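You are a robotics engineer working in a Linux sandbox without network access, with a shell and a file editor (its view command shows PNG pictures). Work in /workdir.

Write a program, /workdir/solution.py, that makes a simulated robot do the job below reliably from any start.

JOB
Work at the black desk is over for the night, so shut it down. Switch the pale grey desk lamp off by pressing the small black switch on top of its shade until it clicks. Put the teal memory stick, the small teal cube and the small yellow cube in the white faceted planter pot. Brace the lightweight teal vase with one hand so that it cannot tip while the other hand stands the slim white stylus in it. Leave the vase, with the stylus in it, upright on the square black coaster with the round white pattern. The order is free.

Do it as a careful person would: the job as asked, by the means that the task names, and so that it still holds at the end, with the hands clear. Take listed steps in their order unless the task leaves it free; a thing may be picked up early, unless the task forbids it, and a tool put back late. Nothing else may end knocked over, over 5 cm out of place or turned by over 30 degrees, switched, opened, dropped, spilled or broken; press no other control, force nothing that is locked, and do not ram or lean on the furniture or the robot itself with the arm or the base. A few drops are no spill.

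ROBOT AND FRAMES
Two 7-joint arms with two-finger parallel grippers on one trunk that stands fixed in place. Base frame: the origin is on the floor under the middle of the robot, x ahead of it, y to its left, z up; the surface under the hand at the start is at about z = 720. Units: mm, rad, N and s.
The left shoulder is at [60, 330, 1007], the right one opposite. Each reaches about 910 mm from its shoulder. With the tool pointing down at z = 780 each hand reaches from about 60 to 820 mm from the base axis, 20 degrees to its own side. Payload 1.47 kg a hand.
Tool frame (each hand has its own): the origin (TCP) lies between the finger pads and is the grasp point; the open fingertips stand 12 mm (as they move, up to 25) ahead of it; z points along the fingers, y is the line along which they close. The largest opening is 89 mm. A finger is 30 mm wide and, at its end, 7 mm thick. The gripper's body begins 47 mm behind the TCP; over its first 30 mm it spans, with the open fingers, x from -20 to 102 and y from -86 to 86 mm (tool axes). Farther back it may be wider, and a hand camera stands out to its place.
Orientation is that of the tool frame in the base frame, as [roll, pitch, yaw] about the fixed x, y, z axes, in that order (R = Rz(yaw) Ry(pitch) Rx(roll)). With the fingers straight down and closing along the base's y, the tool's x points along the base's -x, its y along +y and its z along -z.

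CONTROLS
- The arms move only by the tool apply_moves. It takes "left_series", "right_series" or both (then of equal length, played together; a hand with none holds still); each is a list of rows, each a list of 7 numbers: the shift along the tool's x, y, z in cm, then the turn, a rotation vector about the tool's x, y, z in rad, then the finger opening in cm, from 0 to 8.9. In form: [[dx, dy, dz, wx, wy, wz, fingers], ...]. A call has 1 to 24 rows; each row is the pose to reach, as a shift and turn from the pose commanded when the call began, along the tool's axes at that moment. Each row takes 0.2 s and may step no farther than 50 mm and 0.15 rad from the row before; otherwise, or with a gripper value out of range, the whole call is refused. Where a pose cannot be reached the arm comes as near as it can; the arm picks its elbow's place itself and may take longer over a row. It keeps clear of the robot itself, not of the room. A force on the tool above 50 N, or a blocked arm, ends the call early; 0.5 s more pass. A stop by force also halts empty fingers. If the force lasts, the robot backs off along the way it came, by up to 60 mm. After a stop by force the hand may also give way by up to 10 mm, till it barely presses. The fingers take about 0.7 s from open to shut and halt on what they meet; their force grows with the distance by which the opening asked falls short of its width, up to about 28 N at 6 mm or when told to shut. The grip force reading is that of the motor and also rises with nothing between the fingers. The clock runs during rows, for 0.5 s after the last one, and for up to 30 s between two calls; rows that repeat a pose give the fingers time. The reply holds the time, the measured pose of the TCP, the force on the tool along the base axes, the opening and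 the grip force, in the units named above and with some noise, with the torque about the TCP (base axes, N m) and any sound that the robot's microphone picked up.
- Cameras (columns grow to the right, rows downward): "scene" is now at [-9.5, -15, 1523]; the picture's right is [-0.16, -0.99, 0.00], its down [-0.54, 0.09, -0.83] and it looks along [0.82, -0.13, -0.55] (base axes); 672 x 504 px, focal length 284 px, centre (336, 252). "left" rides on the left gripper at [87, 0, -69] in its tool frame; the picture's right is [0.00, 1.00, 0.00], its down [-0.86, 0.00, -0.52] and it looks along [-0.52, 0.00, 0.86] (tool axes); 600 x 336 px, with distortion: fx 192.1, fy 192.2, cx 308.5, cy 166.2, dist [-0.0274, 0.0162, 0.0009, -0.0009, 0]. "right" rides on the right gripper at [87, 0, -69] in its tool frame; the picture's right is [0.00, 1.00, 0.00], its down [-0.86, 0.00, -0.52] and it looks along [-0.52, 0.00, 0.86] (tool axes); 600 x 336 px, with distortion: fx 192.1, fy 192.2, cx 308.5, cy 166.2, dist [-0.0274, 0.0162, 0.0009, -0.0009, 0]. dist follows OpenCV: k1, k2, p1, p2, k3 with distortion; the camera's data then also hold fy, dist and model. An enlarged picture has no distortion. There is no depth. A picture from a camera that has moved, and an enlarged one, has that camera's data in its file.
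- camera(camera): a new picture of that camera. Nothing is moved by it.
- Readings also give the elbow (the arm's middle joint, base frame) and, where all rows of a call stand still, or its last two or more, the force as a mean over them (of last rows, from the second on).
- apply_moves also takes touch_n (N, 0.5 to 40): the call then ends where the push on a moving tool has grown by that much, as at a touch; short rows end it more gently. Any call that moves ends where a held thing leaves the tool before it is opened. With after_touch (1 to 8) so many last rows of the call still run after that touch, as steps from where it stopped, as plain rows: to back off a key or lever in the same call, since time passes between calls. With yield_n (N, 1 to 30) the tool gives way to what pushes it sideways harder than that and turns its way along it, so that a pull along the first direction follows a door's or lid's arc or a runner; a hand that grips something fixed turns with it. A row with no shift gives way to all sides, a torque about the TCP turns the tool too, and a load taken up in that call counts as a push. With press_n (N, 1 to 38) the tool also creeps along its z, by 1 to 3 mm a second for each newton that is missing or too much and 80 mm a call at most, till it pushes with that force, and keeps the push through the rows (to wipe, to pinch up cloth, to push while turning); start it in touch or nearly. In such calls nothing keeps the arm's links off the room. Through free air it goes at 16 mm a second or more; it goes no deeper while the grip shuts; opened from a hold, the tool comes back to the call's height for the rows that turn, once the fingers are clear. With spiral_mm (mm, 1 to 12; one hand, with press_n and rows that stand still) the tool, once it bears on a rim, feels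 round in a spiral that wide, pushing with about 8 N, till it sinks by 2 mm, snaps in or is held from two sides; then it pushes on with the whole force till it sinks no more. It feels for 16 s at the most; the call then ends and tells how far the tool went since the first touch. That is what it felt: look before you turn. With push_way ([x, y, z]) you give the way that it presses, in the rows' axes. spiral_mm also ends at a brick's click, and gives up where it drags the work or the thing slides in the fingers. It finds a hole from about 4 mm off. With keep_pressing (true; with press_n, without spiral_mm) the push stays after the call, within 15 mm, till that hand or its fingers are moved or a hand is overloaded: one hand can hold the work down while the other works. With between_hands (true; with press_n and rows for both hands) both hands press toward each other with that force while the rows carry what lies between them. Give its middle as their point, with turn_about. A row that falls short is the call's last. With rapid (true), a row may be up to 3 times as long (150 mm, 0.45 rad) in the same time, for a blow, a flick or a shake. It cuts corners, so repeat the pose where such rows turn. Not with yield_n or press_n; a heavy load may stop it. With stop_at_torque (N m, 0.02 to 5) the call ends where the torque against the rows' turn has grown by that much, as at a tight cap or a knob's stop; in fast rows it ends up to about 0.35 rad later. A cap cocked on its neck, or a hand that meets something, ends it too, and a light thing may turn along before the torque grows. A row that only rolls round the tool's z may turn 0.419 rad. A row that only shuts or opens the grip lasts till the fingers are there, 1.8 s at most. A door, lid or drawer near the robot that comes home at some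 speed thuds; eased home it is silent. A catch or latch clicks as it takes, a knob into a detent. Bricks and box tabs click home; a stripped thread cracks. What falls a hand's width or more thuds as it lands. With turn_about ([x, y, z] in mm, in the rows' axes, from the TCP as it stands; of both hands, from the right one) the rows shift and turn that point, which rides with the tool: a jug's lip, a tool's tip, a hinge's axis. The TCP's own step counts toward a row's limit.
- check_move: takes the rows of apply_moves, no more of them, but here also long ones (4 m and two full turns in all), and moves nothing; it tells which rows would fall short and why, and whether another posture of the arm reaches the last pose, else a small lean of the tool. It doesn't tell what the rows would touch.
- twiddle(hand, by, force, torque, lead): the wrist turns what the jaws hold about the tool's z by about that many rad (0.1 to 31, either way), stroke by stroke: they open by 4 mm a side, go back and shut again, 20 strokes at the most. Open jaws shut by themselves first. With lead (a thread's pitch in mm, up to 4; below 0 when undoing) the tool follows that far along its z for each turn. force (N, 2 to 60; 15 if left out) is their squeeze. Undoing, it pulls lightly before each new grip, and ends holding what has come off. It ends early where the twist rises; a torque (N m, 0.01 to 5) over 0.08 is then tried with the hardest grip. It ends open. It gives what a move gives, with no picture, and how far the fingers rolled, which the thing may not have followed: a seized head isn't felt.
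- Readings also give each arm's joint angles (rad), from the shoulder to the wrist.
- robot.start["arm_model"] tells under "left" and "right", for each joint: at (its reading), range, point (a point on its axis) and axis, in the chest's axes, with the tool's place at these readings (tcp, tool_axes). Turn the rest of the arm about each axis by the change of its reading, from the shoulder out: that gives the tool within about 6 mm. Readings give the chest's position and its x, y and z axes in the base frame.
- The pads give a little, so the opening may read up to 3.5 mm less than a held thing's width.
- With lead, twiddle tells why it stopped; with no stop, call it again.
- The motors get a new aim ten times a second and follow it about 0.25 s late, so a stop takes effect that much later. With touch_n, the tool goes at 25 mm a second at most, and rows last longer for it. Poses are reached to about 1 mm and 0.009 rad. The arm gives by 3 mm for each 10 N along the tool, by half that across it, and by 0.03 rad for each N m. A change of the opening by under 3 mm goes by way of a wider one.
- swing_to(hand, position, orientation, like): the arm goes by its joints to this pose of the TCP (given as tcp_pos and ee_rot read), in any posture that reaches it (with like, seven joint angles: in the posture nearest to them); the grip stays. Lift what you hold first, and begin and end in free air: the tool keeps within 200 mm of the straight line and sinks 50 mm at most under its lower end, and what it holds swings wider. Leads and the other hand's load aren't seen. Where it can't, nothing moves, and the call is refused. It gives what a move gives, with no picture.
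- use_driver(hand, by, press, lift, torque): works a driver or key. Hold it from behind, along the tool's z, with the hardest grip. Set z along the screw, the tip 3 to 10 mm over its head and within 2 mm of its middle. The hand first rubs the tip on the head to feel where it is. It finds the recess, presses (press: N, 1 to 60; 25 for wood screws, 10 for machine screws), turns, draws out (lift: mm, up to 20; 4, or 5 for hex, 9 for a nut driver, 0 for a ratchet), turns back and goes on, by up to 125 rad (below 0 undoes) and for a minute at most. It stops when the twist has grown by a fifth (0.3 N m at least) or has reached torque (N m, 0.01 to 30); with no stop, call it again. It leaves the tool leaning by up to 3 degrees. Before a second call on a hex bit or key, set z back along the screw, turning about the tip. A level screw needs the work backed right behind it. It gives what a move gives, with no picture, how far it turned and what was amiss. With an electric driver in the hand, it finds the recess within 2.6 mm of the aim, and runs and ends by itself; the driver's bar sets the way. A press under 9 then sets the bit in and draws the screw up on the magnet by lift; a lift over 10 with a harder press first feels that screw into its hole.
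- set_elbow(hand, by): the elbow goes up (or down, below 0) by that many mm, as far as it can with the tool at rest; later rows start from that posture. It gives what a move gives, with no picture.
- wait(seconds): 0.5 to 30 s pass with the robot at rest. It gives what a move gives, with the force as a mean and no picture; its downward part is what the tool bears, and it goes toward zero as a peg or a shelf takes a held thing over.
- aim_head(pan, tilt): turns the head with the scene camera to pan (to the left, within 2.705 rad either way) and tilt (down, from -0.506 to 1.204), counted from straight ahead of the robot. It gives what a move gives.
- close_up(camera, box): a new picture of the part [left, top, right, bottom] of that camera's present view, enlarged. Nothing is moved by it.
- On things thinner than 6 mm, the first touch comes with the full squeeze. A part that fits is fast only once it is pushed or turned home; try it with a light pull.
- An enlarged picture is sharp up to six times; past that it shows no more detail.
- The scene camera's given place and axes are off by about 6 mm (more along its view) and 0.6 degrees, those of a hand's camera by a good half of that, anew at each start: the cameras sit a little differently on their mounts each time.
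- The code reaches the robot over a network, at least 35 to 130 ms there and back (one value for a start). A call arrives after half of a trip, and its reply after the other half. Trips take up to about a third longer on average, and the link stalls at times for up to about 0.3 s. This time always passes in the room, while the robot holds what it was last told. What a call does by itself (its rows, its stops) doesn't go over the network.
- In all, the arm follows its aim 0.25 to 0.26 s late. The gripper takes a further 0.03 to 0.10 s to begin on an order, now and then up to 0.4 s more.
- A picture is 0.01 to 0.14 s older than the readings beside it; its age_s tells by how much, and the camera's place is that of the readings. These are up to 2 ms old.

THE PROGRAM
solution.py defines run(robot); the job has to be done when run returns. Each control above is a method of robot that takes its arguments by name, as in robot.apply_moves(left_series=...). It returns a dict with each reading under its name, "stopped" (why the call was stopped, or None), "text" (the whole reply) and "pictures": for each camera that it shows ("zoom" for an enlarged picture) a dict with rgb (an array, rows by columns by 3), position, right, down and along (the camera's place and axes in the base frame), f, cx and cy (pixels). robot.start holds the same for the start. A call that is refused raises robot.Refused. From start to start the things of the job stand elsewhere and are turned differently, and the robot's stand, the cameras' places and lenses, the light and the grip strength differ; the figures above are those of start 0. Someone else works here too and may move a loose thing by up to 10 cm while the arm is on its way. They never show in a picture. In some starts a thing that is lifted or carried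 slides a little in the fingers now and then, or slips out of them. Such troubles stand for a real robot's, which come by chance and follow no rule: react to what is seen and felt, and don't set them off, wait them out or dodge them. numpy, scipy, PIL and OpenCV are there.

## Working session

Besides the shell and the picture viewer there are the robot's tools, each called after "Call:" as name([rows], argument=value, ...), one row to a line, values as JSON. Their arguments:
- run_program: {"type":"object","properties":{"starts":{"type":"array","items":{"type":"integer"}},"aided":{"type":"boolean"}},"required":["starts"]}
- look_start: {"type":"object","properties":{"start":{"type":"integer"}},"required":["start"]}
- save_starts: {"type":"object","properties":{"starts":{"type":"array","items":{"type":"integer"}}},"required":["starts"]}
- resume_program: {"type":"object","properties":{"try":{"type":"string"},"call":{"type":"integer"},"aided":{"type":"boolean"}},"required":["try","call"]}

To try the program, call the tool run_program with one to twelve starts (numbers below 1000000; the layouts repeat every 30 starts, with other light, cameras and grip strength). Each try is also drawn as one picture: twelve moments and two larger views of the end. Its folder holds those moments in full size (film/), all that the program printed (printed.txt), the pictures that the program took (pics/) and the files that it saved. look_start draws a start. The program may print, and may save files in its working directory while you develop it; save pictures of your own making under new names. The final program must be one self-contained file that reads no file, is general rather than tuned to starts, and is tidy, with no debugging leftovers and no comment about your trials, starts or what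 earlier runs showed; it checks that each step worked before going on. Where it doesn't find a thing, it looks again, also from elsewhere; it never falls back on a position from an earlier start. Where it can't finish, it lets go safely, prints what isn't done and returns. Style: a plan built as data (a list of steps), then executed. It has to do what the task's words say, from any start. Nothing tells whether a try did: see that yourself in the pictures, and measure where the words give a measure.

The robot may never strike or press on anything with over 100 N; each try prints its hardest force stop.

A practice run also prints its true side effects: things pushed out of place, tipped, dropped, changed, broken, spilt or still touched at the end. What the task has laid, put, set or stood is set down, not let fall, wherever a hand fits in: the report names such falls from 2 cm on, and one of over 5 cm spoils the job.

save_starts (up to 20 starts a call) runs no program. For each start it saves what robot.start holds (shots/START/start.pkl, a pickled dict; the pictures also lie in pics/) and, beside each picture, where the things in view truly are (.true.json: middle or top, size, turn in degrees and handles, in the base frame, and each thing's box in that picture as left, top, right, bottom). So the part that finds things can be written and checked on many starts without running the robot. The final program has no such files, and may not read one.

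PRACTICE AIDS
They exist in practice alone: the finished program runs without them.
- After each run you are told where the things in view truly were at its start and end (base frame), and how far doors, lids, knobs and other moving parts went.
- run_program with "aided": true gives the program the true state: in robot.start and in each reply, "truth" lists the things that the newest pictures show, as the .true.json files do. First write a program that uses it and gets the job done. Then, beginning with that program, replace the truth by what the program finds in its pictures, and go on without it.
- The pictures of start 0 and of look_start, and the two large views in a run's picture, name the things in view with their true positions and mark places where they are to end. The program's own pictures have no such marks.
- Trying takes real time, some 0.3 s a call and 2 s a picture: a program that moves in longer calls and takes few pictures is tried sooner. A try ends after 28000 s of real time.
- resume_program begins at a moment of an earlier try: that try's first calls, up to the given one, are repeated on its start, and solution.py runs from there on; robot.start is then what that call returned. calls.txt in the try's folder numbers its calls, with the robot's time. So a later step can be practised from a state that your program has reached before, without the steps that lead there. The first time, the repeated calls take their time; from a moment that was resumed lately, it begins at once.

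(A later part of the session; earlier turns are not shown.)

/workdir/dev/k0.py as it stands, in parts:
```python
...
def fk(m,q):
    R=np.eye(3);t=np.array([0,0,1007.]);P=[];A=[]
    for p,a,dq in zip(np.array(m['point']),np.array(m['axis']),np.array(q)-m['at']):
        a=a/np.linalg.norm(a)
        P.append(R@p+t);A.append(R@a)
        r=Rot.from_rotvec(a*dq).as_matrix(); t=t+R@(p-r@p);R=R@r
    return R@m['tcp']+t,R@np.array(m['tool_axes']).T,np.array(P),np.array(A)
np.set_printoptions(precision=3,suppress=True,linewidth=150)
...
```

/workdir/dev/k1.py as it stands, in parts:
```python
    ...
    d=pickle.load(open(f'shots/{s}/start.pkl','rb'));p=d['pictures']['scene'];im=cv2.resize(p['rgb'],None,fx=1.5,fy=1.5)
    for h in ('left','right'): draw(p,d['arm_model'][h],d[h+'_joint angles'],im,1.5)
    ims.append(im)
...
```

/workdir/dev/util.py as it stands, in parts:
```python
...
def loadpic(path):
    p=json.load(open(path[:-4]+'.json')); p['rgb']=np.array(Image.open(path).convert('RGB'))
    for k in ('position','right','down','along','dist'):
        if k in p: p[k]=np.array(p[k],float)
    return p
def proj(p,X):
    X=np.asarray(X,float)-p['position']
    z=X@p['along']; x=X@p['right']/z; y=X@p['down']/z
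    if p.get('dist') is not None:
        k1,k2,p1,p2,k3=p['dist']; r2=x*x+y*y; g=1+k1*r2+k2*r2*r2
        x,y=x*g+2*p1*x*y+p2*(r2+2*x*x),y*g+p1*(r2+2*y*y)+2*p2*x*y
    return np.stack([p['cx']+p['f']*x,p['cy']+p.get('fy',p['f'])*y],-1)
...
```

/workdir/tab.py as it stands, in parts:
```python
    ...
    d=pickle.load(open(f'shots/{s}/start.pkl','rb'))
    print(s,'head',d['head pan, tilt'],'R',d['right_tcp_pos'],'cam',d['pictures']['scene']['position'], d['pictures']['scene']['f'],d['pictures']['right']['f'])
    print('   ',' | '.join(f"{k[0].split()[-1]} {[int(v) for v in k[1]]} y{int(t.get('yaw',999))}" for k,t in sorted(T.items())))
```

View /workdir/pics/m.png

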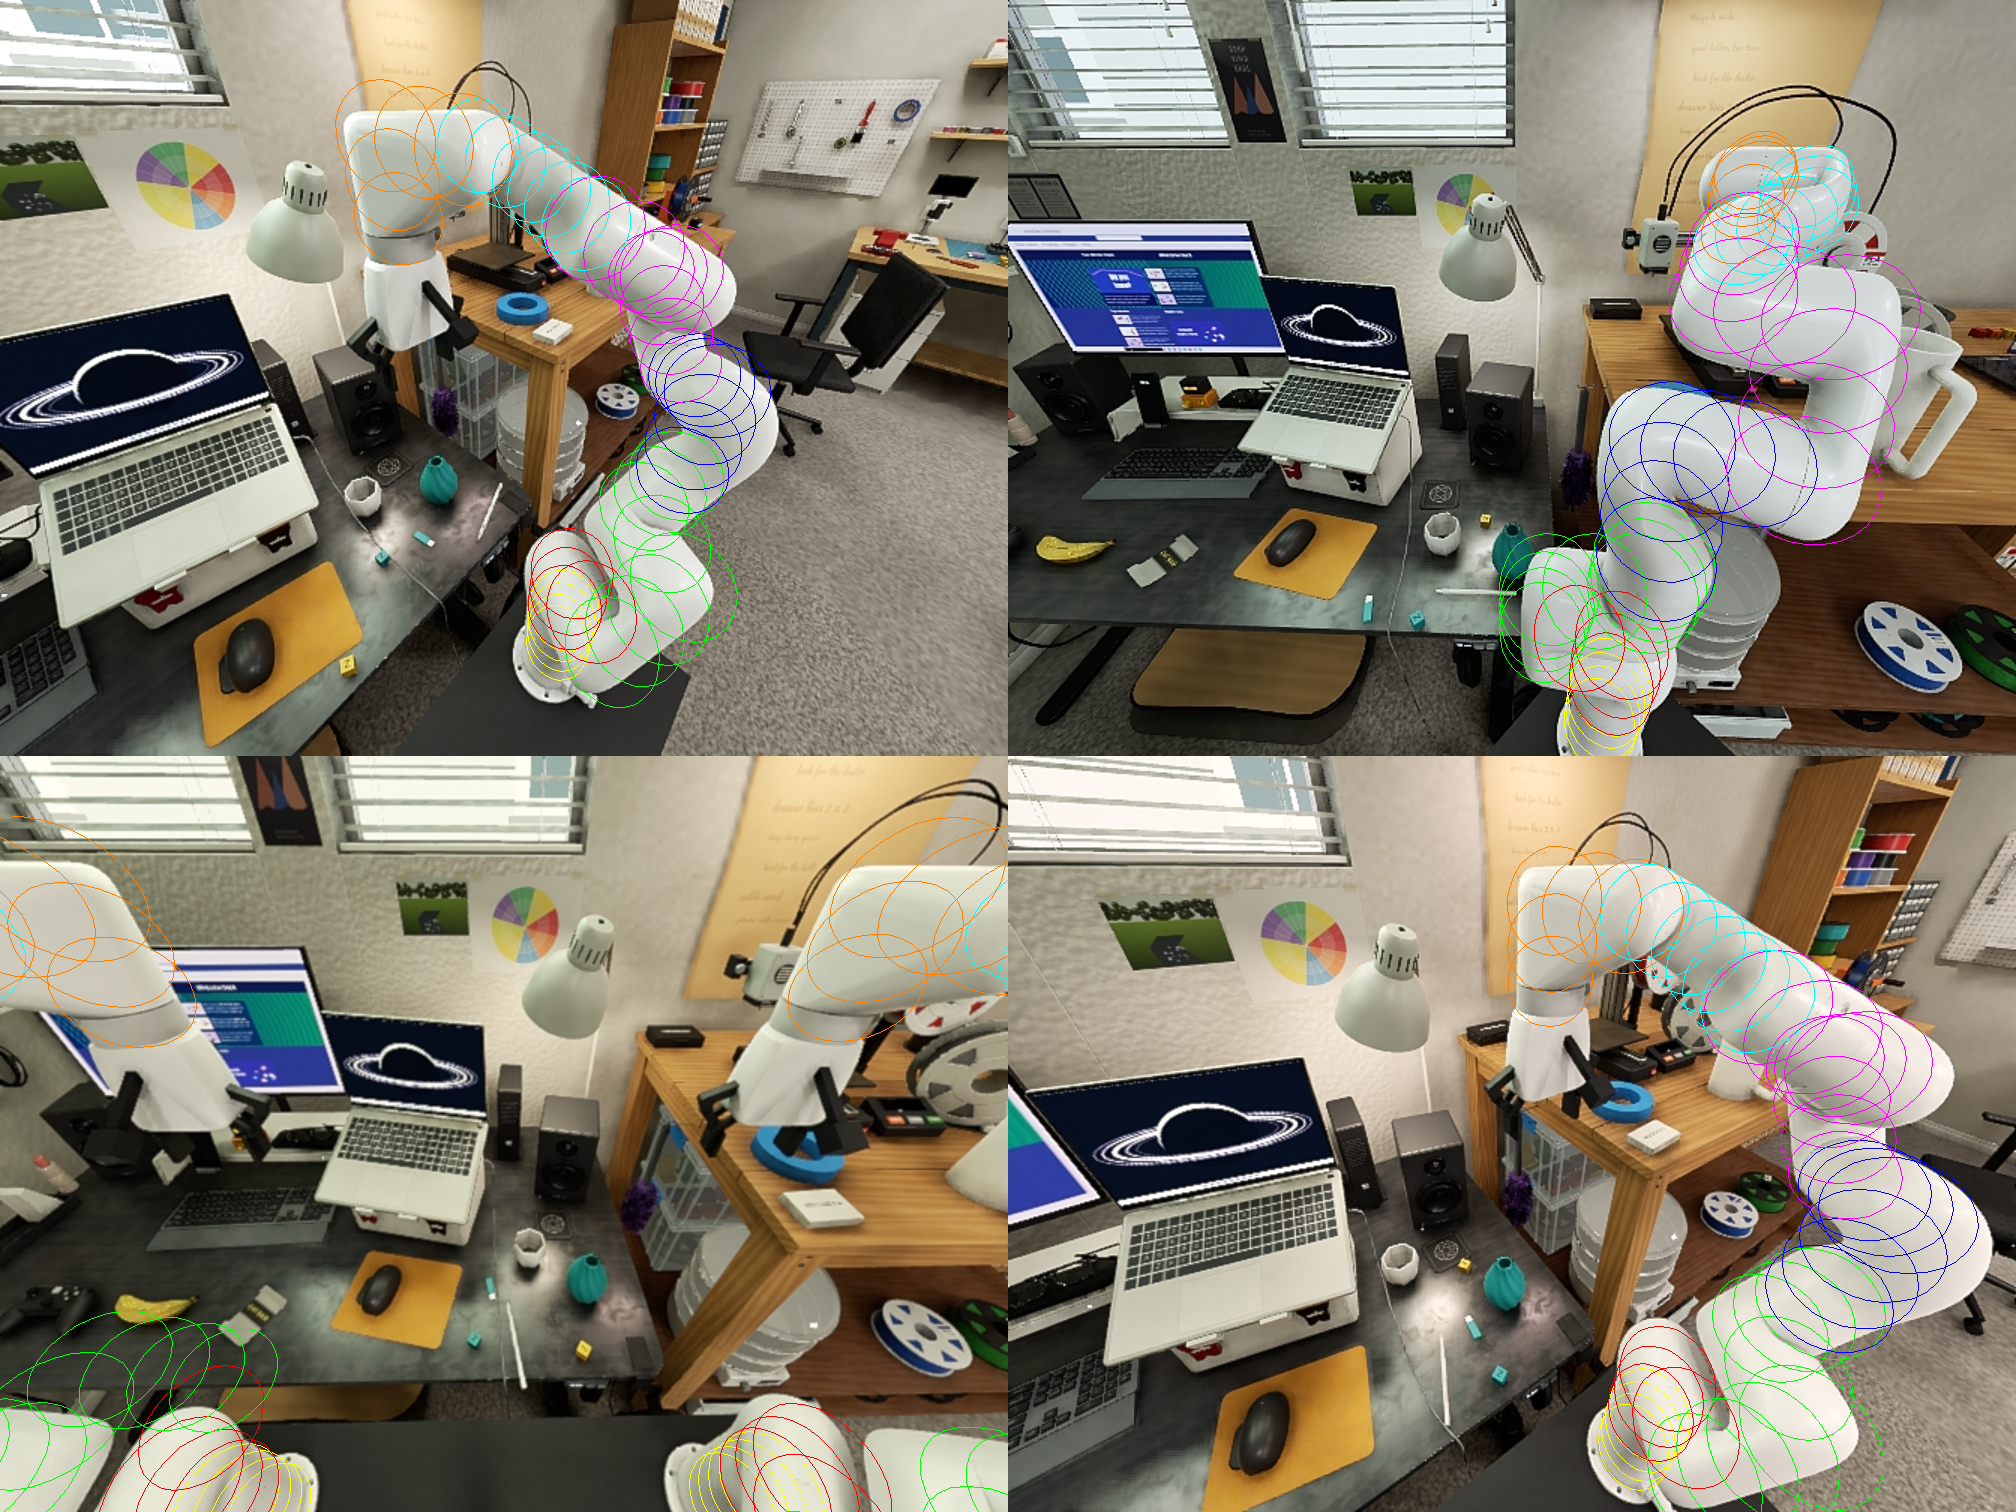

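```bash
mkdir -p /workdir/src; cd /workdir; cat > src/10_geometry.py <<'E'
import itertools
import math

import cv2
import numpy as np
from scipy import ndimage, optimize
from scipy.spatial.transform import Rotation

UP = np.array([0.0, 0.0, 1.0])
DESK_Z = 720.0


class Setback(Exception):
    """One go at a step did not work; the step may be tried again."""


# ---------------------------------------------------------------- geometry

def unit(v):
    v = np.asarray(v, float)
    return v / np.linalg.norm(v, axis=-1, keepdims=True)


def heading(angle):
    return np.array([math.cos(angle), math.sin(angle), 0.0])


def about(axis, angle):
    return Rotation.from_rotvec(np.asarray(axis, float) * angle).as_matrix()


def pose(rotation, position):
    result = np.eye(4)
    result[:3, :3], result[:3, 3] = rotation, position
    return result


def shifted(start, by):
    return pose(start[:3, :3], start[:3, 3] + by)


def carry(frame, points):
    return np.asarray(points, float) @ frame[:3, :3].T + frame[:3, 3]


def at_height(point, z):
    return np.array([point[0], point[1], z], float)


def apart(a, b):
    """Distance in plan."""
    return math.hypot(a[0] - b[0], a[1] - b[1])


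def tool_axes(facing, lean=0.0):
    """Fingers down, tool x along the heading `facing`; then the fingers lean towards that heading.

    A positive lean lifts the hand camera, a negative one puts it underneath."""
    x = heading(facing) * math.cos(lean) + UP * math.sin(lean)
    z = heading(facing) * math.sin(lean) - UP * math.cos(lean)
    return np.column_stack([x, np.cross(z, x), z])


def blend(a, b, shares):
    """Poses on the straight way from a to b."""
    turn = Rotation.from_matrix(a[:3, :3].T @ b[:3, :3]).as_rotvec()
    return [pose(a[:3, :3] @ about(turn, s), a[:3, 3] + s * (b[:3, 3] - a[:3, 3])) for s in shares]


def span(a, b):
    """Distance and angle between two poses."""
    return np.linalg.norm(b[:3, 3] - a[:3, 3]), Rotation.from_matrix(a[:3, :3].T @ b[:3, :3]).magnitude()


def beads(radius, *corners):
    """Balls (x, y, z, r) strung along a polyline."""
    points = [corners[0]]
    for a, b in zip(corners, corners[1:]):
        points += list(np.linspace(a, b, math.ceil(math.dist(a, b) / (1.2 * radius)) + 1)[1:])
    return np.column_stack([points, np.full(len(points), float(radius))])


class Solid:
    """A box, or with round_=True a cylinder about its own z, given by its middle and half sizes."""

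    def __init__(self, middle, half, rotation=np.eye(3), round_=False):
        self.middle, self.half = np.array(middle, float), np.array(half, float)
        self.rotation, self.round = rotation, round_

    def moved(self, frame):
        return Solid(carry(frame, self.middle), self.half, frame[:3, :3] @ self.rotation, self.round)

    def distance(self, points):
        local = np.abs((points - self.middle.astype(points.dtype)) @ self.rotation.astype(points.dtype))
        x, y, z = local[..., 0], local[..., 1], local[..., 2]
        over = [np.hypot(x, y) - self.half[0]] if self.round else [x - self.half[0], y - self.half[1]]
        over.append(z - self.half[2])
        return np.sqrt(sum(np.maximum(o, 0) ** 2 for o in over)) + np.minimum(np.maximum.reduce(over), 0)


def block(x, y, z, yaw=0.0, pitch=0.0):
    """A box from its ranges, then turned about its middle (degrees)."""
    ranges = np.array([x, y, z], float)
    rotation = Rotation.from_euler("yz", [pitch, yaw], degrees=True).as_matrix()
    return Solid(ranges.mean(1), np.ptp(ranges, axis=1) / 2, rotation)


def rod(a, b, radius):
    a, b = np.array(a, float), np.array(b, float)
    rotation = Rotation.align_vectors([b - a], [UP])[0].as_matrix()
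    return Solid((a + b) / 2, (radius, radius, math.dist(a, b) / 2), rotation, round_=True)
E
cat > src/20_arm.py <<'E'


# ---------------------------------------------------------------- the robot's body

# Balls round each link of the upright right arm, from its shoulder; the left arm is the mirror image.
LINK_BALLS = [
    beads(56, (0, 0, -230), (0, 0, -110)),
    beads(58, (0, 0, -60), (0, 0, 0), (0, 40, 0)),
    beads(56, (0, 80, 0), (0, 75, 115), (0, 0, 130), (0, 0, 190)),
    beads(54, (20, 0, 240), (52, 15, 293), (52, -35, 293)),
    beads(53, (52, -78, 293), (-25, -72, 352), (-25, 0, 352), (-25, 0, 470)),
    beads(46, (-25, 0, 520), (-25, -55, 575), (-25, -55, 635)),
    beads(49, (-25, 5, 640), (-98, 0, 636), (-98, 0, 700)),
]
HAND_BALLS = np.vstack([
    beads(43, (0, 0, -135), (0, 0, -112)),
    beads(31, (0, -22, -85), (0, 22, -85)),
    beads(21, (0, -32, -63), (0, 32, -63)),
    beads(14, (42, 0, -122), (72, 0, -98)),
    beads(24, (92, -7, -78), (92, 7, -78)),
])
TRUNK = [block((-135, 175), (-450, 450), (600, 745)), rod((-90, 0, 740), (-90, 0, 1450), 60),
         rod((-50, 0, 1430), (-50, 0, 1620), 100)]
WIDE_OPEN = 89.0
TIP_BALLS = 12


def tip_reach(opening):
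    """How far the fingertips stand ahead of the TCP; they swing forward as they close."""
    return -29.5 + math.sqrt(54.8 ** 2 - max(opening / 2 - 8.5, 0) ** 2)


def finger_balls(opening):
    """The TIP_BALLS balls of the pads first, then knuckles and links."""
    half, tip = opening / 2, tip_reach(opening)
    pads = [(x, side * (half + 4), tip - back, 4.5) for side in (-1, 1) for x in (-11, 0, 11) for back in (4.5, 17)]
    links = [(0, side * (half + out), tip - back, r) for side in (-1, 1)
             for out, back, r in ((7, 34, 14), (13, 52, 14), (28, 64, 14))]
    return np.array(pads + links)


class Arm:
    """Kinematics of one arm, on whole batches of postures."""

    def __init__(self, hand, start):
        model = start["arm_model"][hand]
        chest = pose(np.array(start["chest axes"], float).T, start["chest position"])
        self.points = carry(chest, model["point"])
        self.axes = unit(np.array(model["axis"]) @ chest[:3, :3].T)
        self.cross = np.array([np.cross(np.eye(3), axis) for axis in self.axes])
        self.home = np.array(model["at"])
        self.low, self.high = np.array(model["range"]).T
        self.tool = chest @ pose(Rotation.from_matrix(np.array(model["tool_axes"]).T).as_matrix(), model["tcp"])
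        self.shoulder = self.points[0]
        mirror = np.array([1, 1 if hand == "right" else -1, 1])
        upright = self.frames(np.zeros((1, 7)))[0]
        self.link_points = [carry(np.linalg.inv(frame), balls[:, :3] * mirror + self.shoulder)
                            for frame, balls in zip(upright, LINK_BALLS)]
        self.link_radii = np.concatenate([balls[:, 3] for balls in LINK_BALLS])
        self.link_of = np.concatenate([np.full(len(balls), k) for k, balls in enumerate(LINK_BALLS)])

    def frames(self, q):
        """How the base and each link have moved from the home posture: (n, 8, 4, 4)."""
        angle = (q - self.home)[:, :, None, None]
        turn = np.eye(3) + np.sin(angle) * self.cross + (1 - np.cos(angle)) * (self.cross @ self.cross)
        joint = np.tile(np.eye(4), (len(q), 8, 1, 1))
        joint[:, 1:, :3, :3] = turn
        joint[:, 1:, :3, 3] = self.points - (turn @ self.points[:, :, None])[..., 0]
        for k in range(2, 8):
            joint[:, k] = joint[:, k - 1] @ joint[:, k]
        return joint

    def tool_poses(self, q):
        return self.frames(q)[:, 7] @ self.tool

    def solve(self, q, goals, rounds):
        """Least joint motion from q towards the goal poses, as the arm itself goes. Gives q and 'reached'."""
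        for _ in range(rounds):
            frames = self.frames(q)
            tool = frames[:, 7] @ self.tool
            shift = (goals[..., :3, 3] - tool[:, :3, 3]) / 300
            turn = Rotation.from_matrix(goals[..., :3, :3] @ tool[:, :3, :3].transpose(0, 2, 1)).as_rotvec()
            error = np.hstack([shift, turn])
            axes = (frames[:, :7, :3, :3] @ self.axes[:, :, None])[..., 0]
            points = (frames[:, :7, :3, :3] @ self.points[:, :, None])[..., 0] + frames[:, :7, :3, 3]
            jacobian = np.concatenate([np.cross(axes, tool[:, None, :3, 3] - points) / 300, axes], axis=2)
            damped = jacobian.transpose(0, 2, 1) @ jacobian + 1e-3 * np.eye(6)
            step = (jacobian @ np.linalg.solve(damped, error[..., None]))[..., 0]
            step /= np.maximum(np.abs(step).max(1, keepdims=True) / 0.5, 1)
            q = np.clip(q + step, self.low + 0.02, self.high - 0.02)
        return q, np.abs(error).max(1) < 0.004

    def balls(self, q, opening, load=None):
        """Middles (n, m, 3) and radii of the balls round links, hand, fingers and load, in this order."""
        frames = self.frames(q)
        on_tool = np.vstack([HAND_BALLS, finger_balls(opening)] + ([] if load is None else [load]))
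        groups = self.link_points + [carry(self.tool, on_tool[:, :3])]
        middles = [points @ frames[:, k, :3, :3].transpose(0, 2, 1) + frames[:, k, None, :3, 3]
                   for k, points in enumerate(groups)]
        return np.concatenate(middles, axis=1).astype(np.float32), np.concatenate([self.link_radii, on_tool[:, 3]])


def ball_gaps(a, a_radii, b, b_radii):
    """Smallest gap between two sets of balls, for each posture of the batch."""
    square = (a * a).sum(-1)[..., :, None] + (b * b).sum(-1)[..., None, :] - 2 * a @ np.swapaxes(b, -1, -2)
    gaps = np.sqrt(np.maximum(square, 0)) - (a_radii[:, None] + b_radii).astype(np.float32)
    return gaps.min(axis=(-1, -2))


class Space:
    """What one arm, with its fingers and load as given, has to keep clear of."""

    def __init__(self, arm, opening, load, desk, solids, other_balls):
        self.arm, self.opening, self.load = arm, opening, load
        self.desk, self.solids, self.other_balls = desk, solids, other_balls

    def clearance(self, q, on_desk=False):
        """Smallest gap for each posture. With on_desk, fingers and load may come right down to the desk."""
        middles, radii = self.arm.balls(q, self.opening, self.load)
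        link = np.concatenate([self.arm.link_of, np.full(len(radii) - len(self.arm.link_of), 7)])
        fingers = len(self.arm.link_of) + len(HAND_BALLS)
        gaps = self.desk.distance(middles) - radii
        if on_desk:
            gaps[:, fingers:] = np.where(gaps[:, fingers:] > -4, 99, gaps[:, fingers:])
        moving = link > 1
        points, gaps = middles[:, moving], gaps[:, moving]
        for solid in self.solids:
            gaps = np.minimum(gaps, solid.distance(points) - radii[moving])
        least = gaps.min(1)
        for near, far in ((link <= 2, link >= 5), ((link == 3) | (link == 4), link == 7)):
            least = np.minimum(least, ball_gaps(middles[:, near], radii[near], middles[:, far], radii[far]))
        return np.minimum(least, ball_gaps(points, radii[moving], *self.other_balls))

    def free_way(self, a, b, need):
        """Whether the straight way between two postures keeps the needed gap."""
        q = np.linspace(a, b, 2 + int(np.abs(b - a) @ (20, 20, 15, 15, 10, 10, 4)))
        return self.clearance(q[::4]).min() >= need and self.clearance(q).min() >= need

    def route(self, start, goal, random):
        """Postures that lead from start to goal on straight, free ways (two random trees, then short cuts)."""
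        need = min(20.0, self.clearance(np.array([start, goal])).min() - 2)
        if self.free_way(start, goal, need):
            return [start, goal]
        trees = [[(start, None)], [(goal, None)]]
        low = np.maximum(np.minimum(start, goal) - 0.9, self.arm.low + 0.1)
        high = np.minimum(np.maximum(start, goal) + 0.9, self.arm.high - 0.1)
        for turn in range(900):
            aim, ends = random.uniform(low, high), [None, None]
            for side, stride in ((turn % 2, 0.7), (1 - turn % 2, 99.0)):
                node = min(trees[side], key=lambda n: np.abs(n[0] - aim).sum())
                aim = node[0] + (aim - node[0]) * min(1.0, stride / (np.abs(aim - node[0]).max() + 1e-9))
                if not self.free_way(node[0], aim, need):
                    break
                ends[side] = (aim, node)
                trees[side].append(ends[side])
            else:
                halves = [[], []]
                for half, node in zip(halves, ends):
                    while node is not None:
                        half.append(node[0])
                        node = node[1]
                return self.shortened(halves[0][::-1] + halves[1][1:], need)
        return None

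    def shortened(self, way, need):
        for _ in range(3):
            kept = [0]
            while kept[-1] < len(way) - 1:
                kept.append(next(k for k in range(len(way) - 1, kept[-1], -1)
                                 if k == kept[-1] + 1 or self.free_way(way[kept[-1]], way[k], need)))
            way = [way[k] for k in kept]
            for k in range(1, len(way) - 1):
                nearer = way[k] + 0.4 * ((way[k - 1] + way[k + 1]) / 2 - way[k])
                if self.free_way(way[k - 1], nearer, need) and self.free_way(nearer, way[k + 1], need):
                    way[k] = nearer
        return way

    def rate(self, q, ways, on_desk=True):
        """Follows tool ways (n, steps, 4, 4) from postures q. Gives the least gap, the strain and the last q."""
        gap, strain = self.clearance(q, on_desk), self.strain(q)
        q = q.copy()
        for k in range(1, ways.shape[1]):
            live = np.flatnonzero(gap > -10)
            if not len(live):
                break
            after, reached = self.arm.solve(q[live], ways[live, k], 4)
            smooth = reached & (np.abs(after - q[live]).max(1) < 0.7)
            gap[live] = np.where(smooth, np.minimum(gap[live], self.clearance(after, on_desk)), -99)
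            strain[live] = np.maximum(strain[live], self.strain(after))
            q[live] = after
        return gap, strain, q

    def strain(self, q):
        """Grows near the joints' limits and as the elbow comes straight."""
        room = np.minimum(q - self.arm.low, self.arm.high - q)
        return (np.maximum(1 - room / 0.35, 0) ** 2).sum(1) + np.maximum(1 - q[:, 3] / 0.7, 0) ** 2
E
cat > src/30_room.py <<'E'


# ---------------------------------------------------------------- the room

# The furniture, with some margin, in the desk's own frame: origin under its front right corner,
# x towards the wall, y to the left. Where that frame lies is measured from the pictures.
DESK_TOP = block((0, 800), (0, 1700), (600, DESK_Z))
FURNITURE = {
    "wall": block((790, 900), (-1500, 2000), (0, 2400)),
    "bench": block((25, 800), (-1600, -92), (0, 1075)),
    "things on the bench": block((70, 800), (-1600, -120), (1000, 1112)),
    "printer": block((190, 800), (-1600, -260), (1000, 1650)),
    "print head": block((400, 620), (-300, -100), (1230, 1650)),
    "jug": block((30, 300), (-700, -400), (1000, 1300)),
    "duster": rod((430, -55, 600), (430, -55, 1060), 60),
    "laptop": block((242, 504), (364, 738), (932, 966), yaw=-12, pitch=-25),
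    "laptop stand": block((320, 560), (388, 696), (700, 925), yaw=-12),
    "laptop lid": block((458, 500), (340, 716), (990, 1265), yaw=-12),
    "monitor": block((400, 700), (680, 1400), (700, 1450)),
    "keyboard": block((290, 520), (780, 1400), (700, 765)),
    "mouse": rod((182, 606, 700), (182, 606, 772), 65),
    "speaker": block((433, 623), (52, 224), (700, 982), yaw=-12),
    "modem": block((520, 760), (240, 340), (700, 1030), yaw=-12),
    "lamp shade": rod((545, 190, 1240), (497, 164, 1354), 100),
    "lamp cap": rod((497, 164, 1354), (466, 148, 1427), 45),
    "lamp arm": rod((520, 120, 1405), (780, 20, 1170), 35),
}
E
cat > src/50_body.py <<'E'


# ---------------------------------------------------------------- moving

class Body:
    """The robot with its newest readings, and motions that keep clear of what is known of the room."""

    def __init__(self, robot):
        self.robot, self.readings = robot, dict(robot.start)
        self.arms = {hand: Arm(hand, robot.start) for hand in ("left", "right")}
        self.openings = {hand: WIDE_OPEN for hand in self.arms}
        self.loads = {hand: None for hand in self.arms}
        self.desk_frame = np.eye(4)
        self.things = {}
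        self.random = np.random.default_rng(0)

    def call(self, name, **arguments):
        try:
            reply = getattr(self.robot, name)(**arguments)
        except self.robot.Refused as refusal:
            raise Setback(f"{name} was refused: {refusal}") from refusal
        self.readings.update(reply)
        return reply

    def tool(self, hand):
        rotation = Rotation.from_euler("xyz", self.readings[hand + "_ee_rot"]).as_matrix()
        return pose(rotation, self.readings[hand + "_tcp_pos"])

    def joints(self, hand):
        return np.array(self.readings[hand + "_joint angles"])

    def width(self, hand):
        return self.readings[hand + "_opening"]

    def space(self, hand, opening=None, load=None, without=(), other_at=None):
        """The hand's surroundings, less the named things; the other arm stands as now or at other_at."""
        other = "left" if hand == "right" else "right"
        q = self.joints(other) if other_at is None else other_at
        middles, radii = self.arms[other].balls(q[None], self.width(other), self.loads[other])
        solids = TRUNK + [s.moved(self.desk_frame) for name, s in FURNITURE.items() if name not in without]
        solids += [s for name, thing in self.things.items() if name not in without for s in thing.solids()]
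        return Space(self.arms[hand], self.width(hand) if opening is None else opening,
                     self.loads[hand] if load is None else load,
                     DESK_TOP.moved(self.desk_frame), solids, (middles[0], radii))

    def rank(self, hand, space, ways, costs=None, tries=10, need=2.0):
        """Rates tool ways (lists of equally many poses), each from several postures.

        Gives (cost, index of the way, first posture, last posture) for those that work, best first."""
        arm, now = self.arms[hand], self.joints(hand)
        index = np.repeat(np.arange(len(ways)), tries)
        ways = np.array(ways)[index]
        seeds = self.random.uniform(arm.low, arm.high, (len(index), 7)) * (0.7, 0.5, 0.5, 1, 0.8, 0.8, 1)
        seeds[::tries] = now
        seeds[1::tries, :6] = now[:6]
        first, reached = arm.solve(seeds, ways[:, 0], 30)
        index, ways, first = index[reached], ways[reached], first[reached]
        if not len(index):
            return []
        gap, strain, last = space.rate(first, ways)
        cost = 6 * (1 - np.minimum(gap, 30) / 30) ** 2 + 3 * strain + np.abs(first - now) @ POSTURE_COST
        cost += 0 if costs is None else np.asarray(costs)[index]
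        return [(cost[k], index[k], first[k], last[k]) for k in np.argsort(cost) if gap[k] >= need]

    def reach(self, hand, ranked, without=()):
        """Swings to the start of the best ranked way that can be got to, and gives its index."""
        for _, index, first, _ in ranked[:5]:
            route = self.space(hand, without=without).route(self.joints(hand), first, self.random)
            if route:
                for a, b in zip(route, route[1:]):
                    self.swing(hand, a, b)
                return index
        raise Setback(f"the {hand} arm finds no free way")

    def swing(self, hand, a, b):
        """Goes straight from one posture to another, in parts where the tool would bow out far."""
        if np.abs(b - a).max() < 0.01:
            return
        tools = self.arms[hand].tool_poses(np.linspace(a, b, 13))
        places = tools[:, :3, 3]
        bow = np.linalg.norm(places - np.linspace(places[0], places[-1], 13), axis=1).max()
        if bow > 150 or places[:, 2].min() < min(places[0, 2], places[-1, 2]) - 30:
            self.swing(hand, a, (a + b) / 2)
            self.swing(hand, (a + b) / 2, b)
            return
        reply = self.call("swing_to", hand=hand, position=places[-1].tolist(), like=b.tolist(),
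                          orientation=Rotation.from_matrix(tools[-1, :3, :3]).as_euler("xyz").tolist())
        if reply["stopped"] or np.abs(self.joints(hand) - b).max() > 0.3:
            raise Setback(f"the {hand} arm did not arrive: {reply['stopped']}")

    def play(self, hand, poses, **options):
        """One row for each pose, in as few calls as may be; ends at the first stop."""
        for k in range(0, len(poses), 24):
            back = np.linalg.inv(self.tool(hand))
            rows = [[*(step[:3, 3] / 10).tolist(), *Rotation.from_matrix(step[:3, :3]).as_rotvec().tolist(),
                     self.openings[hand] / 10] for step in back @ np.array(poses[k:k + 24])]
            reply = self.call("apply_moves", **{hand + "_series": rows}, **options)
            if reply["stopped"]:
                break
        return reply

    def glide(self, hand, *goals, pace=40.0, **options):
        """Straight moves through the goals, at most `pace` mm a row."""
        poses, last = [], self.tool(hand)
        for goal in goals:
            distance, angle = span(last, goal)
            rows = max(1, math.ceil(distance / pace), math.ceil(angle / 0.13))
            poses += blend(last, goal, np.arange(1, rows + 1) / rows)
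            last = goal
        return self.play(hand, poses, **options)

    def grip(self, hand, opening):
        self.openings[hand] = float(np.clip(opening, 0, WIDE_OPEN))
        self.play(hand, [self.tool(hand)])
        return self.width(hand)


POSTURE_COST = np.array([0.3, 0.5, 0.3, 0.3, 0.2, 0.2, 0.12])
E
cat > build.sh <<'E'
#!/bin/bash
# usage: build.sh [dev files appended]
cd /workdir; cat src/*.py "$@" > solution.py; python3 -c "import ast;ast.parse(open('solution.py').read())" && wc -l solution.py
E
chmod +x build.sh
cat > dev/fake.py <<'E'
"A kinematic stand-in for the robot, to try plans offline."
import pickle,numpy as np,time
from scipy.spatial.transform import Rotation
class Fake:
    class Refused(Exception): pass
    def __init__(s,start,S,verbose=True):
        s.start=pickle.load(open(f'/workdir/shots/{start%30}/start.pkl','rb')); s.r=dict(s.start); s.S=S; s.v=verbose
        s.arms={h:S['Arm'](h,s.start) for h in ('left','right')}; s.t=0; s.n=0; s.log=[]
    def _set(s,h,q):
        T=s.arms[h].tool_poses(q[None])[0]
        s.r[h+'_joint angles']=list(q); s.r[h+'_tcp_pos']=list(T[:3,3]); s.r[h+'_ee_rot']=list(Rotation.from_matrix(T[:3,:3]).as_euler('xyz'))
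    def _rep(s): s.n+=1; return dict(s.r,stopped=None,text='',pictures={})
    def swing_to(s,hand,position,orientation,like):
        d=np.abs(np.array(like)-s.r[hand+'_joint angles']).max(); s.t+=.6+d*1.2
        s._set(hand,np.array(like))
        if s.v: print('  swing',hand,np.round(position),np.round(like,2),'d %.2f'%d)
        return s._rep()
    def apply_moves(s,**k):
        for h in s.arms:
            rows=k.get(h+'_series')
            if not rows: continue
            q=np.array(s.r[h+'_joint angles']);T0=s.arms[h].tool_poses(q[None])[0]; s.t+=.5+.2*len(rows)
            for row in rows:
                T=T0@s.S['pose'](Rotation.from_rotvec(row[3:6]).as_matrix(),np.array(row[:3])*10)
                q,ok=s.arms[h].solve(q[None],T,6);q=q[0]
                if not ok[0]: print('  FALLS SHORT',h,np.round(T[:3,3]))
            s._set(h,q); s.r[h+'_opening']=rows[-1][6]*10
            if s.v: print('  move',h,len(rows),np.round(T[:3,3]),np.round(q,2),rows[-1][6])
        return s._rep()
    def __getattr__(s,n):
        return lambda **k: s._rep()
def load():
    S={}; exec(compile(open('/workdir/solution.py').read(),'solution.py','exec'),S); return S
E
cat > dev/p_log.py <<'E'


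import time as _time, pickle as _pickle, json as _json
_call0=Body.call
def _call(self,name,**k):
    t=_time.time()
    try: r=_call0(self,name,**k)
    except Setback as e:
        print('   !',e); raise
    self.n=getattr(self,'n',0)+1
    h=k.get('hand') or ('left' if 'left_series' in k else 'right')
    std=('time','left_','right_','chest','head pan',"right joints allow","left joints allow")
    extra=[l for l in r['text'].split('\n') if l and not l.startswith(std)]
    if name in('swing_to','apply_moves','wait','set_elbow'):
        print(f"  [{self.n}] t={r.get('time')} ({_time.time()-t:.0f}s) {name} {h} rows={len(k.get(h+'_series',[]))} tcp={np.round(r[h+'_tcp_pos'],1).tolist()} F={r.get(h+'_mean force',r[h+'_ft_force'])} w={r[h+'_opening']} g={r[h+'_grip_force']} q={np.round(r[h+'_joint angles'],2).tolist()}", r['stopped'] or '', extra or '')
    else: print(f"  [{self.n}] {name} {k.get('camera','')}",extra if name=='check_move' else '')
    if r.get('pictures') or r.get('truth'):
        keep={kk:(v.tolist() if hasattr(v,'tolist') else v) for kk,v in self.readings.items() if kk not in('pictures','arm_model','text')}
        open('state.jsonl','a').write(_json.dumps(dict(keep,n=self.n,name=name))+'\n')
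    return r
Body.call=_call
def zoom_on(b,camera,point,half):
    p=b.call('camera',camera=camera)['pictures'].get(camera) if camera not in getattr(b,'_v',{}) else None
    if p is None: return
    v=np.array(point)-p['position'];u=p['cx']+p['f']*(v@p['right'])/(v@p['along']);w=p['cy']+p['f']*(v@p['down'])/(v@p['along'])
    H,W=p['rgb'].shape[:2];hh=half*H/W
    u=min(max(u,half),W-half);w=min(max(w,hh),H-hh)
    box=[int(u-half),int(w-hh),int(u+half),int(w+hh)]
    b.call('close_up',camera=camera,box=box); return box
E
cat > dev/p1.py <<'E'

def run(robot):
    b=Body(robot); b.desk_frame=pose(np.eye(3),[280,-395,0])
    def go(hand,T,without=()):
        r=b.rank(hand,b.space(hand,without=without),[[T]],tries=60); print(len(r)); b.reach(hand,r,without)
    # gripper seen from its back
    cam=np.array([-9.5,-15,1523.]); P=np.array([380,-120,1180.]); x=unit(P-cam); z=unit(np.cross(x,np.cross(-UP,x))); 
    R=np.column_stack([x,np.cross(z,x),z])
    go('right',pose(R,P))
    box=zoom_on(b,'scene',P-z*40,85)
    for w in (50,22,0):
        b.grip('right',w); b.call('close_up',camera='scene',box=box)
    # the left camera looks at the trunk and the right arm
    go('left',pose(tool_axes(math.radians(-125),math.radians(100)),[400,300,1250]))
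    b.call('camera',camera='left')
    b.grip('right',89)
    S=np.array([745,-247,1427.])
    for k,(d,az,lean) in enumerate(((150,0,75),(60,5,70))):
        R=tool_axes(math.radians(az),math.radians(lean))
        go('right',pose(R,S-R[:,2]*d+UP*10))
        zoom_on(b,'right',S,100)
        print([t for t in b.readings.get('truth',[]) if 'lamp' in t['name']])
        b.call('camera',camera='scene')
    b.grip('right',0); b.call('camera',camera='right'); b.call('camera',camera='left')
E
./build.sh dev/p_log.py dev/p1.py; cd /tmp; time python3 - <<'E'
import sys; sys.path.insert(0,'/workdir/dev')
from fake import *
S=load(); S['zoom_on']=lambda *a:None; S['run'](Fake(0,S,False))
E
```

```text
505 solution.py
23
  [1] t=0.0 (0s) swing_to right rows=0 tcp=[380.0, -120.0, 1180.0] F=[-0.2, 0.6, -0.4] w=89.2 g=0.1 q=[0.81, 0.24, -0.65, 1.23, 0.56, 2.32, 0.65]  
  [2] t=0.0 (0s) apply_moves right rows=1 tcp=[380.0, -120.0, 1180.0] F=[-0.2, 0.6, -0.4] w=50.0 g=0.1 q=[0.81, 0.24, -0.65, 1.23, 0.56, 2.32, 0.65]  
  [3] close_up scene 
  [4] t=0.0 (0s) apply_moves right rows=1 tcp=[380.0, -120.0, 1180.0] F=[-0.2, 0.6, -0.4] w=22.0 g=0.1 q=[0.81, 0.24, -0.65, 1.23, 0.56, 2.32, 0.65]  
  [5] close_up scene 
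  [6] t=0.0 (0s) apply_moves right rows=1 tcp=[380.0, -120.0, 1180.0] F=[-0.2, 0.6, -0.4] w=0.0 g=0.1 q=[0.81, 0.24, -0.65, 1.23, 0.56, 2.32, 0.65]  
  [7] close_up scene 
24
  [8] t=0.0 (0s) swing_to left rows=0 tcp=[400.0, 300.0, 1250.0] F=[-0.5, 0.5, 0.9] w=88.9 g=0.1 q=[1.65, -1.11, -1.42, 1.76, 0.68, 1.85, -1.47]  
  [9] camera left 
  [10] t=0.0 (0s) apply_moves right rows=1 tcp=[380.0, -120.0, 1180.0] F=[-0.2, 0.6, -0.4] w=89.0 g=0.1 q=[0.81, 0.24, -0.65, 1.23, 0.56, 2.32, 0.65]  
25
  [11] t=0.0 (0s) swing_to right rows=0 tcp=[600.1, -247.0, 1475.8] F=[-0.2, 0.6, -0.4] w=89.0 g=0.1 q=[0.71, -0.27, -0.39, 1.52, -0.61, 0.63, 0.5]  
[]
  [12] camera scene 
25
  [13] t=0.0 (0s) swing_to right rows=0 tcp=[688.8, -251.9, 1457.5] F=[-0.2, 0.6, -0.4] w=89.0 g=0.1 q=[0.53, 0.07, -0.43, 1.21, -0.01, 0.65, 0.04]  
[]
  [14] camera scene 
  [15] t=0.0 (0s) apply_moves right rows=1 tcp=[688.8, -251.9, 1457.5] F=[-0.2, 0.6, -0.4] w=0.0 g=0.1 q=[0.53, 0.07, -0.43, 1.21, -0.01, 0.65, 0.04]  
  [16] camera right 
  [17] camera left 
real	0m1.881s
user	0m1.450s
sys	0m0.224s
```

Call:
run_program(starts=[0], aided=true)

```text
start 0: the program crashed; ended at 11 s after 10 calls; force stops 0; side effects: none; picture: runs/004_start0/film.png
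truly, at the start (base frame, mm): memory stick middle [425.0, -111.0, 724.0], turned -102.0 degrees; printed planter middle [654.0, -98.0, 752.0], turned 104.0 degrees; test cube middle [302.0, -164.0, 731.0], turned -117.0 degrees; test cube middle [539.0, -99.0, 731.0], turned -95.0 degrees; printed vase middle [551.0, -315.0, 780.0], turned -164.0 degrees; stylus middle [407.0, -230.0, 724.0], turned 81.0 degrees; coaster middle [640.0, -210.0, 722.0], turned -90.0 degrees; nozzle box middle [398.0, -575.0, 1074.0], turned -86.0 degrees; masking tape roll middle [525.0, -615.0, 1080.0], turned -90.0 degrees
truly, at the end (base frame, mm): memory stick middle [425.0, -111.0, 724.0], turned -102.0 degrees; printed planter middle [654.0, -98.0, 752.0], turned 104.0 degrees; test cube middle [302.0, -164.0, 731.0], turned -117.0 degrees; test cube middle [539.0, -99.0, 731.0], turned -95.0 degrees; printed vase middle [551.0, -315.0, 780.0], turned -164.0 degrees; stylus middle [407.0, -230.0, 724.0], turned 81.0 degrees; coaster middle [640.0, -210.0, 722.0], turned -90.0 degrees; laptop power button middle [714.0, -20.0, 998.0], slid to -0.0 (shut 0.0, open 2.0); laptop lid middle [758.0, 134.0, 1131.0], turned to 113.0 degrees (shut 0.0, open 130.0); laptop middle [653.0, 156.0, 949.0], turned -102.0 degrees; desk lamp head middle [798.0, -219.0, 1303.0], turned to 28.0 degrees (shut -25.0, open 30.0)
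truly, parts that move: desk lamp head turns from -25 (shut) to 30 (open) degrees: 28 at the start, 28 to 28 on the way, 28 at the end; laptop power button slides from 0 (shut) to 2 (open) mm: -0 at the start, -0 to -0 on the way, -0 at the end; laptop lid turns from 0 (shut) to 130 (open) degrees: 113 at the start, 113 to 113 on the way, 113 at the end
23
  [1] t=4.6 (10s) swing_to right rows=0 tcp=[380.3, -119.8, 1179.7] F=[0.3, -0.6, 0.1] w=89.2 g=0.0 q=[0.77, 0.23, -0.58, 1.23, 0.55, 2.31, 0.67]  
  [2] camera scene 
  [3] close_up scene 
  [4] t=6.0 (2s) apply_moves right rows=1 tcp=[380.3, -120.1, 1180.0] F=[-0.1, -0.17, 0.0] w=50.1 g=0.1 q=[0.76, 0.23, -0.58, 1.23, 0.55, 2.31, 0.66]  
  [5] close_up scene 
  [6] t=7.1 (2s) apply_moves right rows=1 tcp=[380.3, -120.1, 1180.0] F=[-0.03, -0.01, -0.26] w=21.7 g=0.0 q=[0.76, 0.23, -0.58, 1.23, 0.55, 2.31, 0.66]  
  [7] close_up scene 
  [8] t=8.2 (2s) apply_moves right rows=1 tcp=[380.3, -120.1, 1180.0] F=[0.18, 0.28, 0.15] w=0.0 g=22.5 q=[0.76, 0.23, -0.58, 1.23, 0.55, 2.31, 0.66]  
  [9] close_up scene 
24
  [10] t=11.0 (7s) swing_to left rows=0 tcp=[399.9, 299.8, 1250.5] F=[0.9, 0.1, -0.4] w=88.9 g=0.0 q=[1.85, -0.43, -2.09, 1.68, 1.12, 2.36, -1.83]  
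Traceback (most recent call last):
  File "solution.py", line 495, in run
    go('left',pose(tool_axes(math.radians(-125),math.radians(100)),[400,300,1250]))
    ~~^^^^^^^^^^^^^^^^^^^^^^^^^^^^^^^^^^^^^^^^^^^^^^^^^^^^^^^^^^^^^^^^^^^^^^^^^^^^^
  File "solution.py", line 486, in go
    r=b.rank(hand,b.space(hand,without=without),[[T]],tries=60); print(len(r)); b.reach(hand,r,without)
                                                                                ~~~~~~~^^^^^^^^^^^^^^^^
  File "solution.py", line 405, in reach
    self.swing(hand, a, b)
    ~~~~~~~~~~^^^^^^^^^^^^
  File "solution.py", line 423, in swing
    raise Setback(f"the {hand} arm did not arrive: {reply['stopped']}")
<run_path>.Setback: the left arm did not arrive: None
```

```bash
cd /workdir; R=$(ls -d runs/* | tail -1); cat $R/printed.txt; ls $R/pics
```

```text
23
  [1] t=4.6 (10s) swing_to right rows=0 tcp=[380.3, -119.8, 1179.7] F=[0.3, -0.6, 0.1] w=89.2 g=0.0 q=[0.77, 0.23, -0.58, 1.23, 0.55, 2.31, 0.67]  
  [2] camera scene 
  [3] close_up scene 
  [4] t=6.0 (2s) apply_moves right rows=1 tcp=[380.3, -120.1, 1180.0] F=[-0.1, -0.17, 0.0] w=50.1 g=0.1 q=[0.76, 0.23, -0.58, 1.23, 0.55, 2.31, 0.66]  
  [5] close_up scene 
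  [6] t=7.1 (2s) apply_moves right rows=1 tcp=[380.3, -120.1, 1180.0] F=[-0.03, -0.01, -0.26] w=21.7 g=0.0 q=[0.76, 0.23, -0.58, 1.23, 0.55, 2.31, 0.66]  
  [7] close_up scene 
  [8] t=8.2 (2s) apply_moves right rows=1 tcp=[380.3, -120.1, 1180.0] F=[0.18, 0.28, 0.15] w=0.0 g=22.5 q=[0.76, 0.23, -0.58, 1.23, 0.55, 2.31, 0.66]  
  [9] close_up scene 
24
  [10] t=11.0 (7s) swing_to left rows=0 tcp=[399.9, 299.8, 1250.5] F=[0.9, 0.1, -0.4] w=88.9 g=0.0 q=[1.85, -0.43, -2.09, 1.68, 1.12, 2.36, -1.83]  
Traceback (most recent call last):
  File "solution.py", line 495, in run
    go('left',pose(tool_axes(math.radians(-125),math.radians(100)),[400,300,1250]))
    ~~^^^^^^^^^^^^^^^^^^^^^^^^^^^^^^^^^^^^^^^^^^^^^^^^^^^^^^^^^^^^^^^^^^^^^^^^^^^^^
  File "solution.py", line 486, in go
    r=b.rank(hand,b.space(hand,without=without),[[T]],tries=60); print(len(r)); b.reach(hand,r,without)
                                                                                ~~~~~~~^^^^^^^^^^^^^^^^
  File "solution.py", line 405, in reach
    self.swing(hand, a, b)
    ~~~~~~~~~~^^^^^^^^^^^^
  File "solution.py", line 423, in swing
    raise Setback(f"the {hand} arm did not arrive: {reply['stopped']}")
<run_path>.Setback: the left arm did not arrive: None
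000_left.json
000_left.png
000_right.json
000_right.png
000_scene.json
000_scene.png
002_scene.json
002_scene.png
003_zoom.json
003_zoom.png
005_zoom.json
005_zoom.png
007_zoom.json
007_zoom.png
009_zoom.json
009_zoom.png
```

```bash
cd /workdir; python3 - <<'E'
import sys; sys.path.insert(0,'dev')
from util import *
from fake import load
S=load()
from scipy.spatial.transform import Rotation
st=[json.loads(l) for l in open('runs/004_start0/state.jsonl')]
s=[x for x in st if x['n']==5][0]
T=S['pose'](Rotation.from_euler('xyz',s['right_ee_rot']).as_matrix(),s['right_tcp_pos'])
ims=[]
for n,w in ((3,89),(5,50),(7,22),(9,0)):
    p=loadpic(f'runs/004_start0/pics/{n:03d}_zoom.png'); res=.25
    Z,Y=np.meshgrid(np.arange(-110,40,res),np.arange(-100,100,res),indexing='ij')
    uv=proj(p,S['carry'](T,np.stack([Y*0-10,Y,Z],-1))).astype(np.float32)
    im=cv2.remap(p['rgb'],uv[...,0]-.5,uv[...,1]-.5,cv2.INTER_CUBIC)
    im=(255*(im/255.)**.6).astype(np.uint8)
    for z in range(-100,40,20): r=int((z+110)/res); cv2.line(im,(0,r),(800,r),(255,255,0),1); cv2.putText(im,str(z),(2,r-2),0,.4,(255,0,0))
    for y in range(-80,100,20): c=int((y+100)/res); cv2.line(im,(c,0),(c,600),(255,255,0),1); cv2.putText(im,str(y),(c+2,12),0,.4,(255,0,0))
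    ims.append(im)
Image.fromarray(np.vstack([np.hstack(ims[:2]),np.hstack(ims[2:4])])).save('pics/m.png')
E
```

```text
(no output)
```

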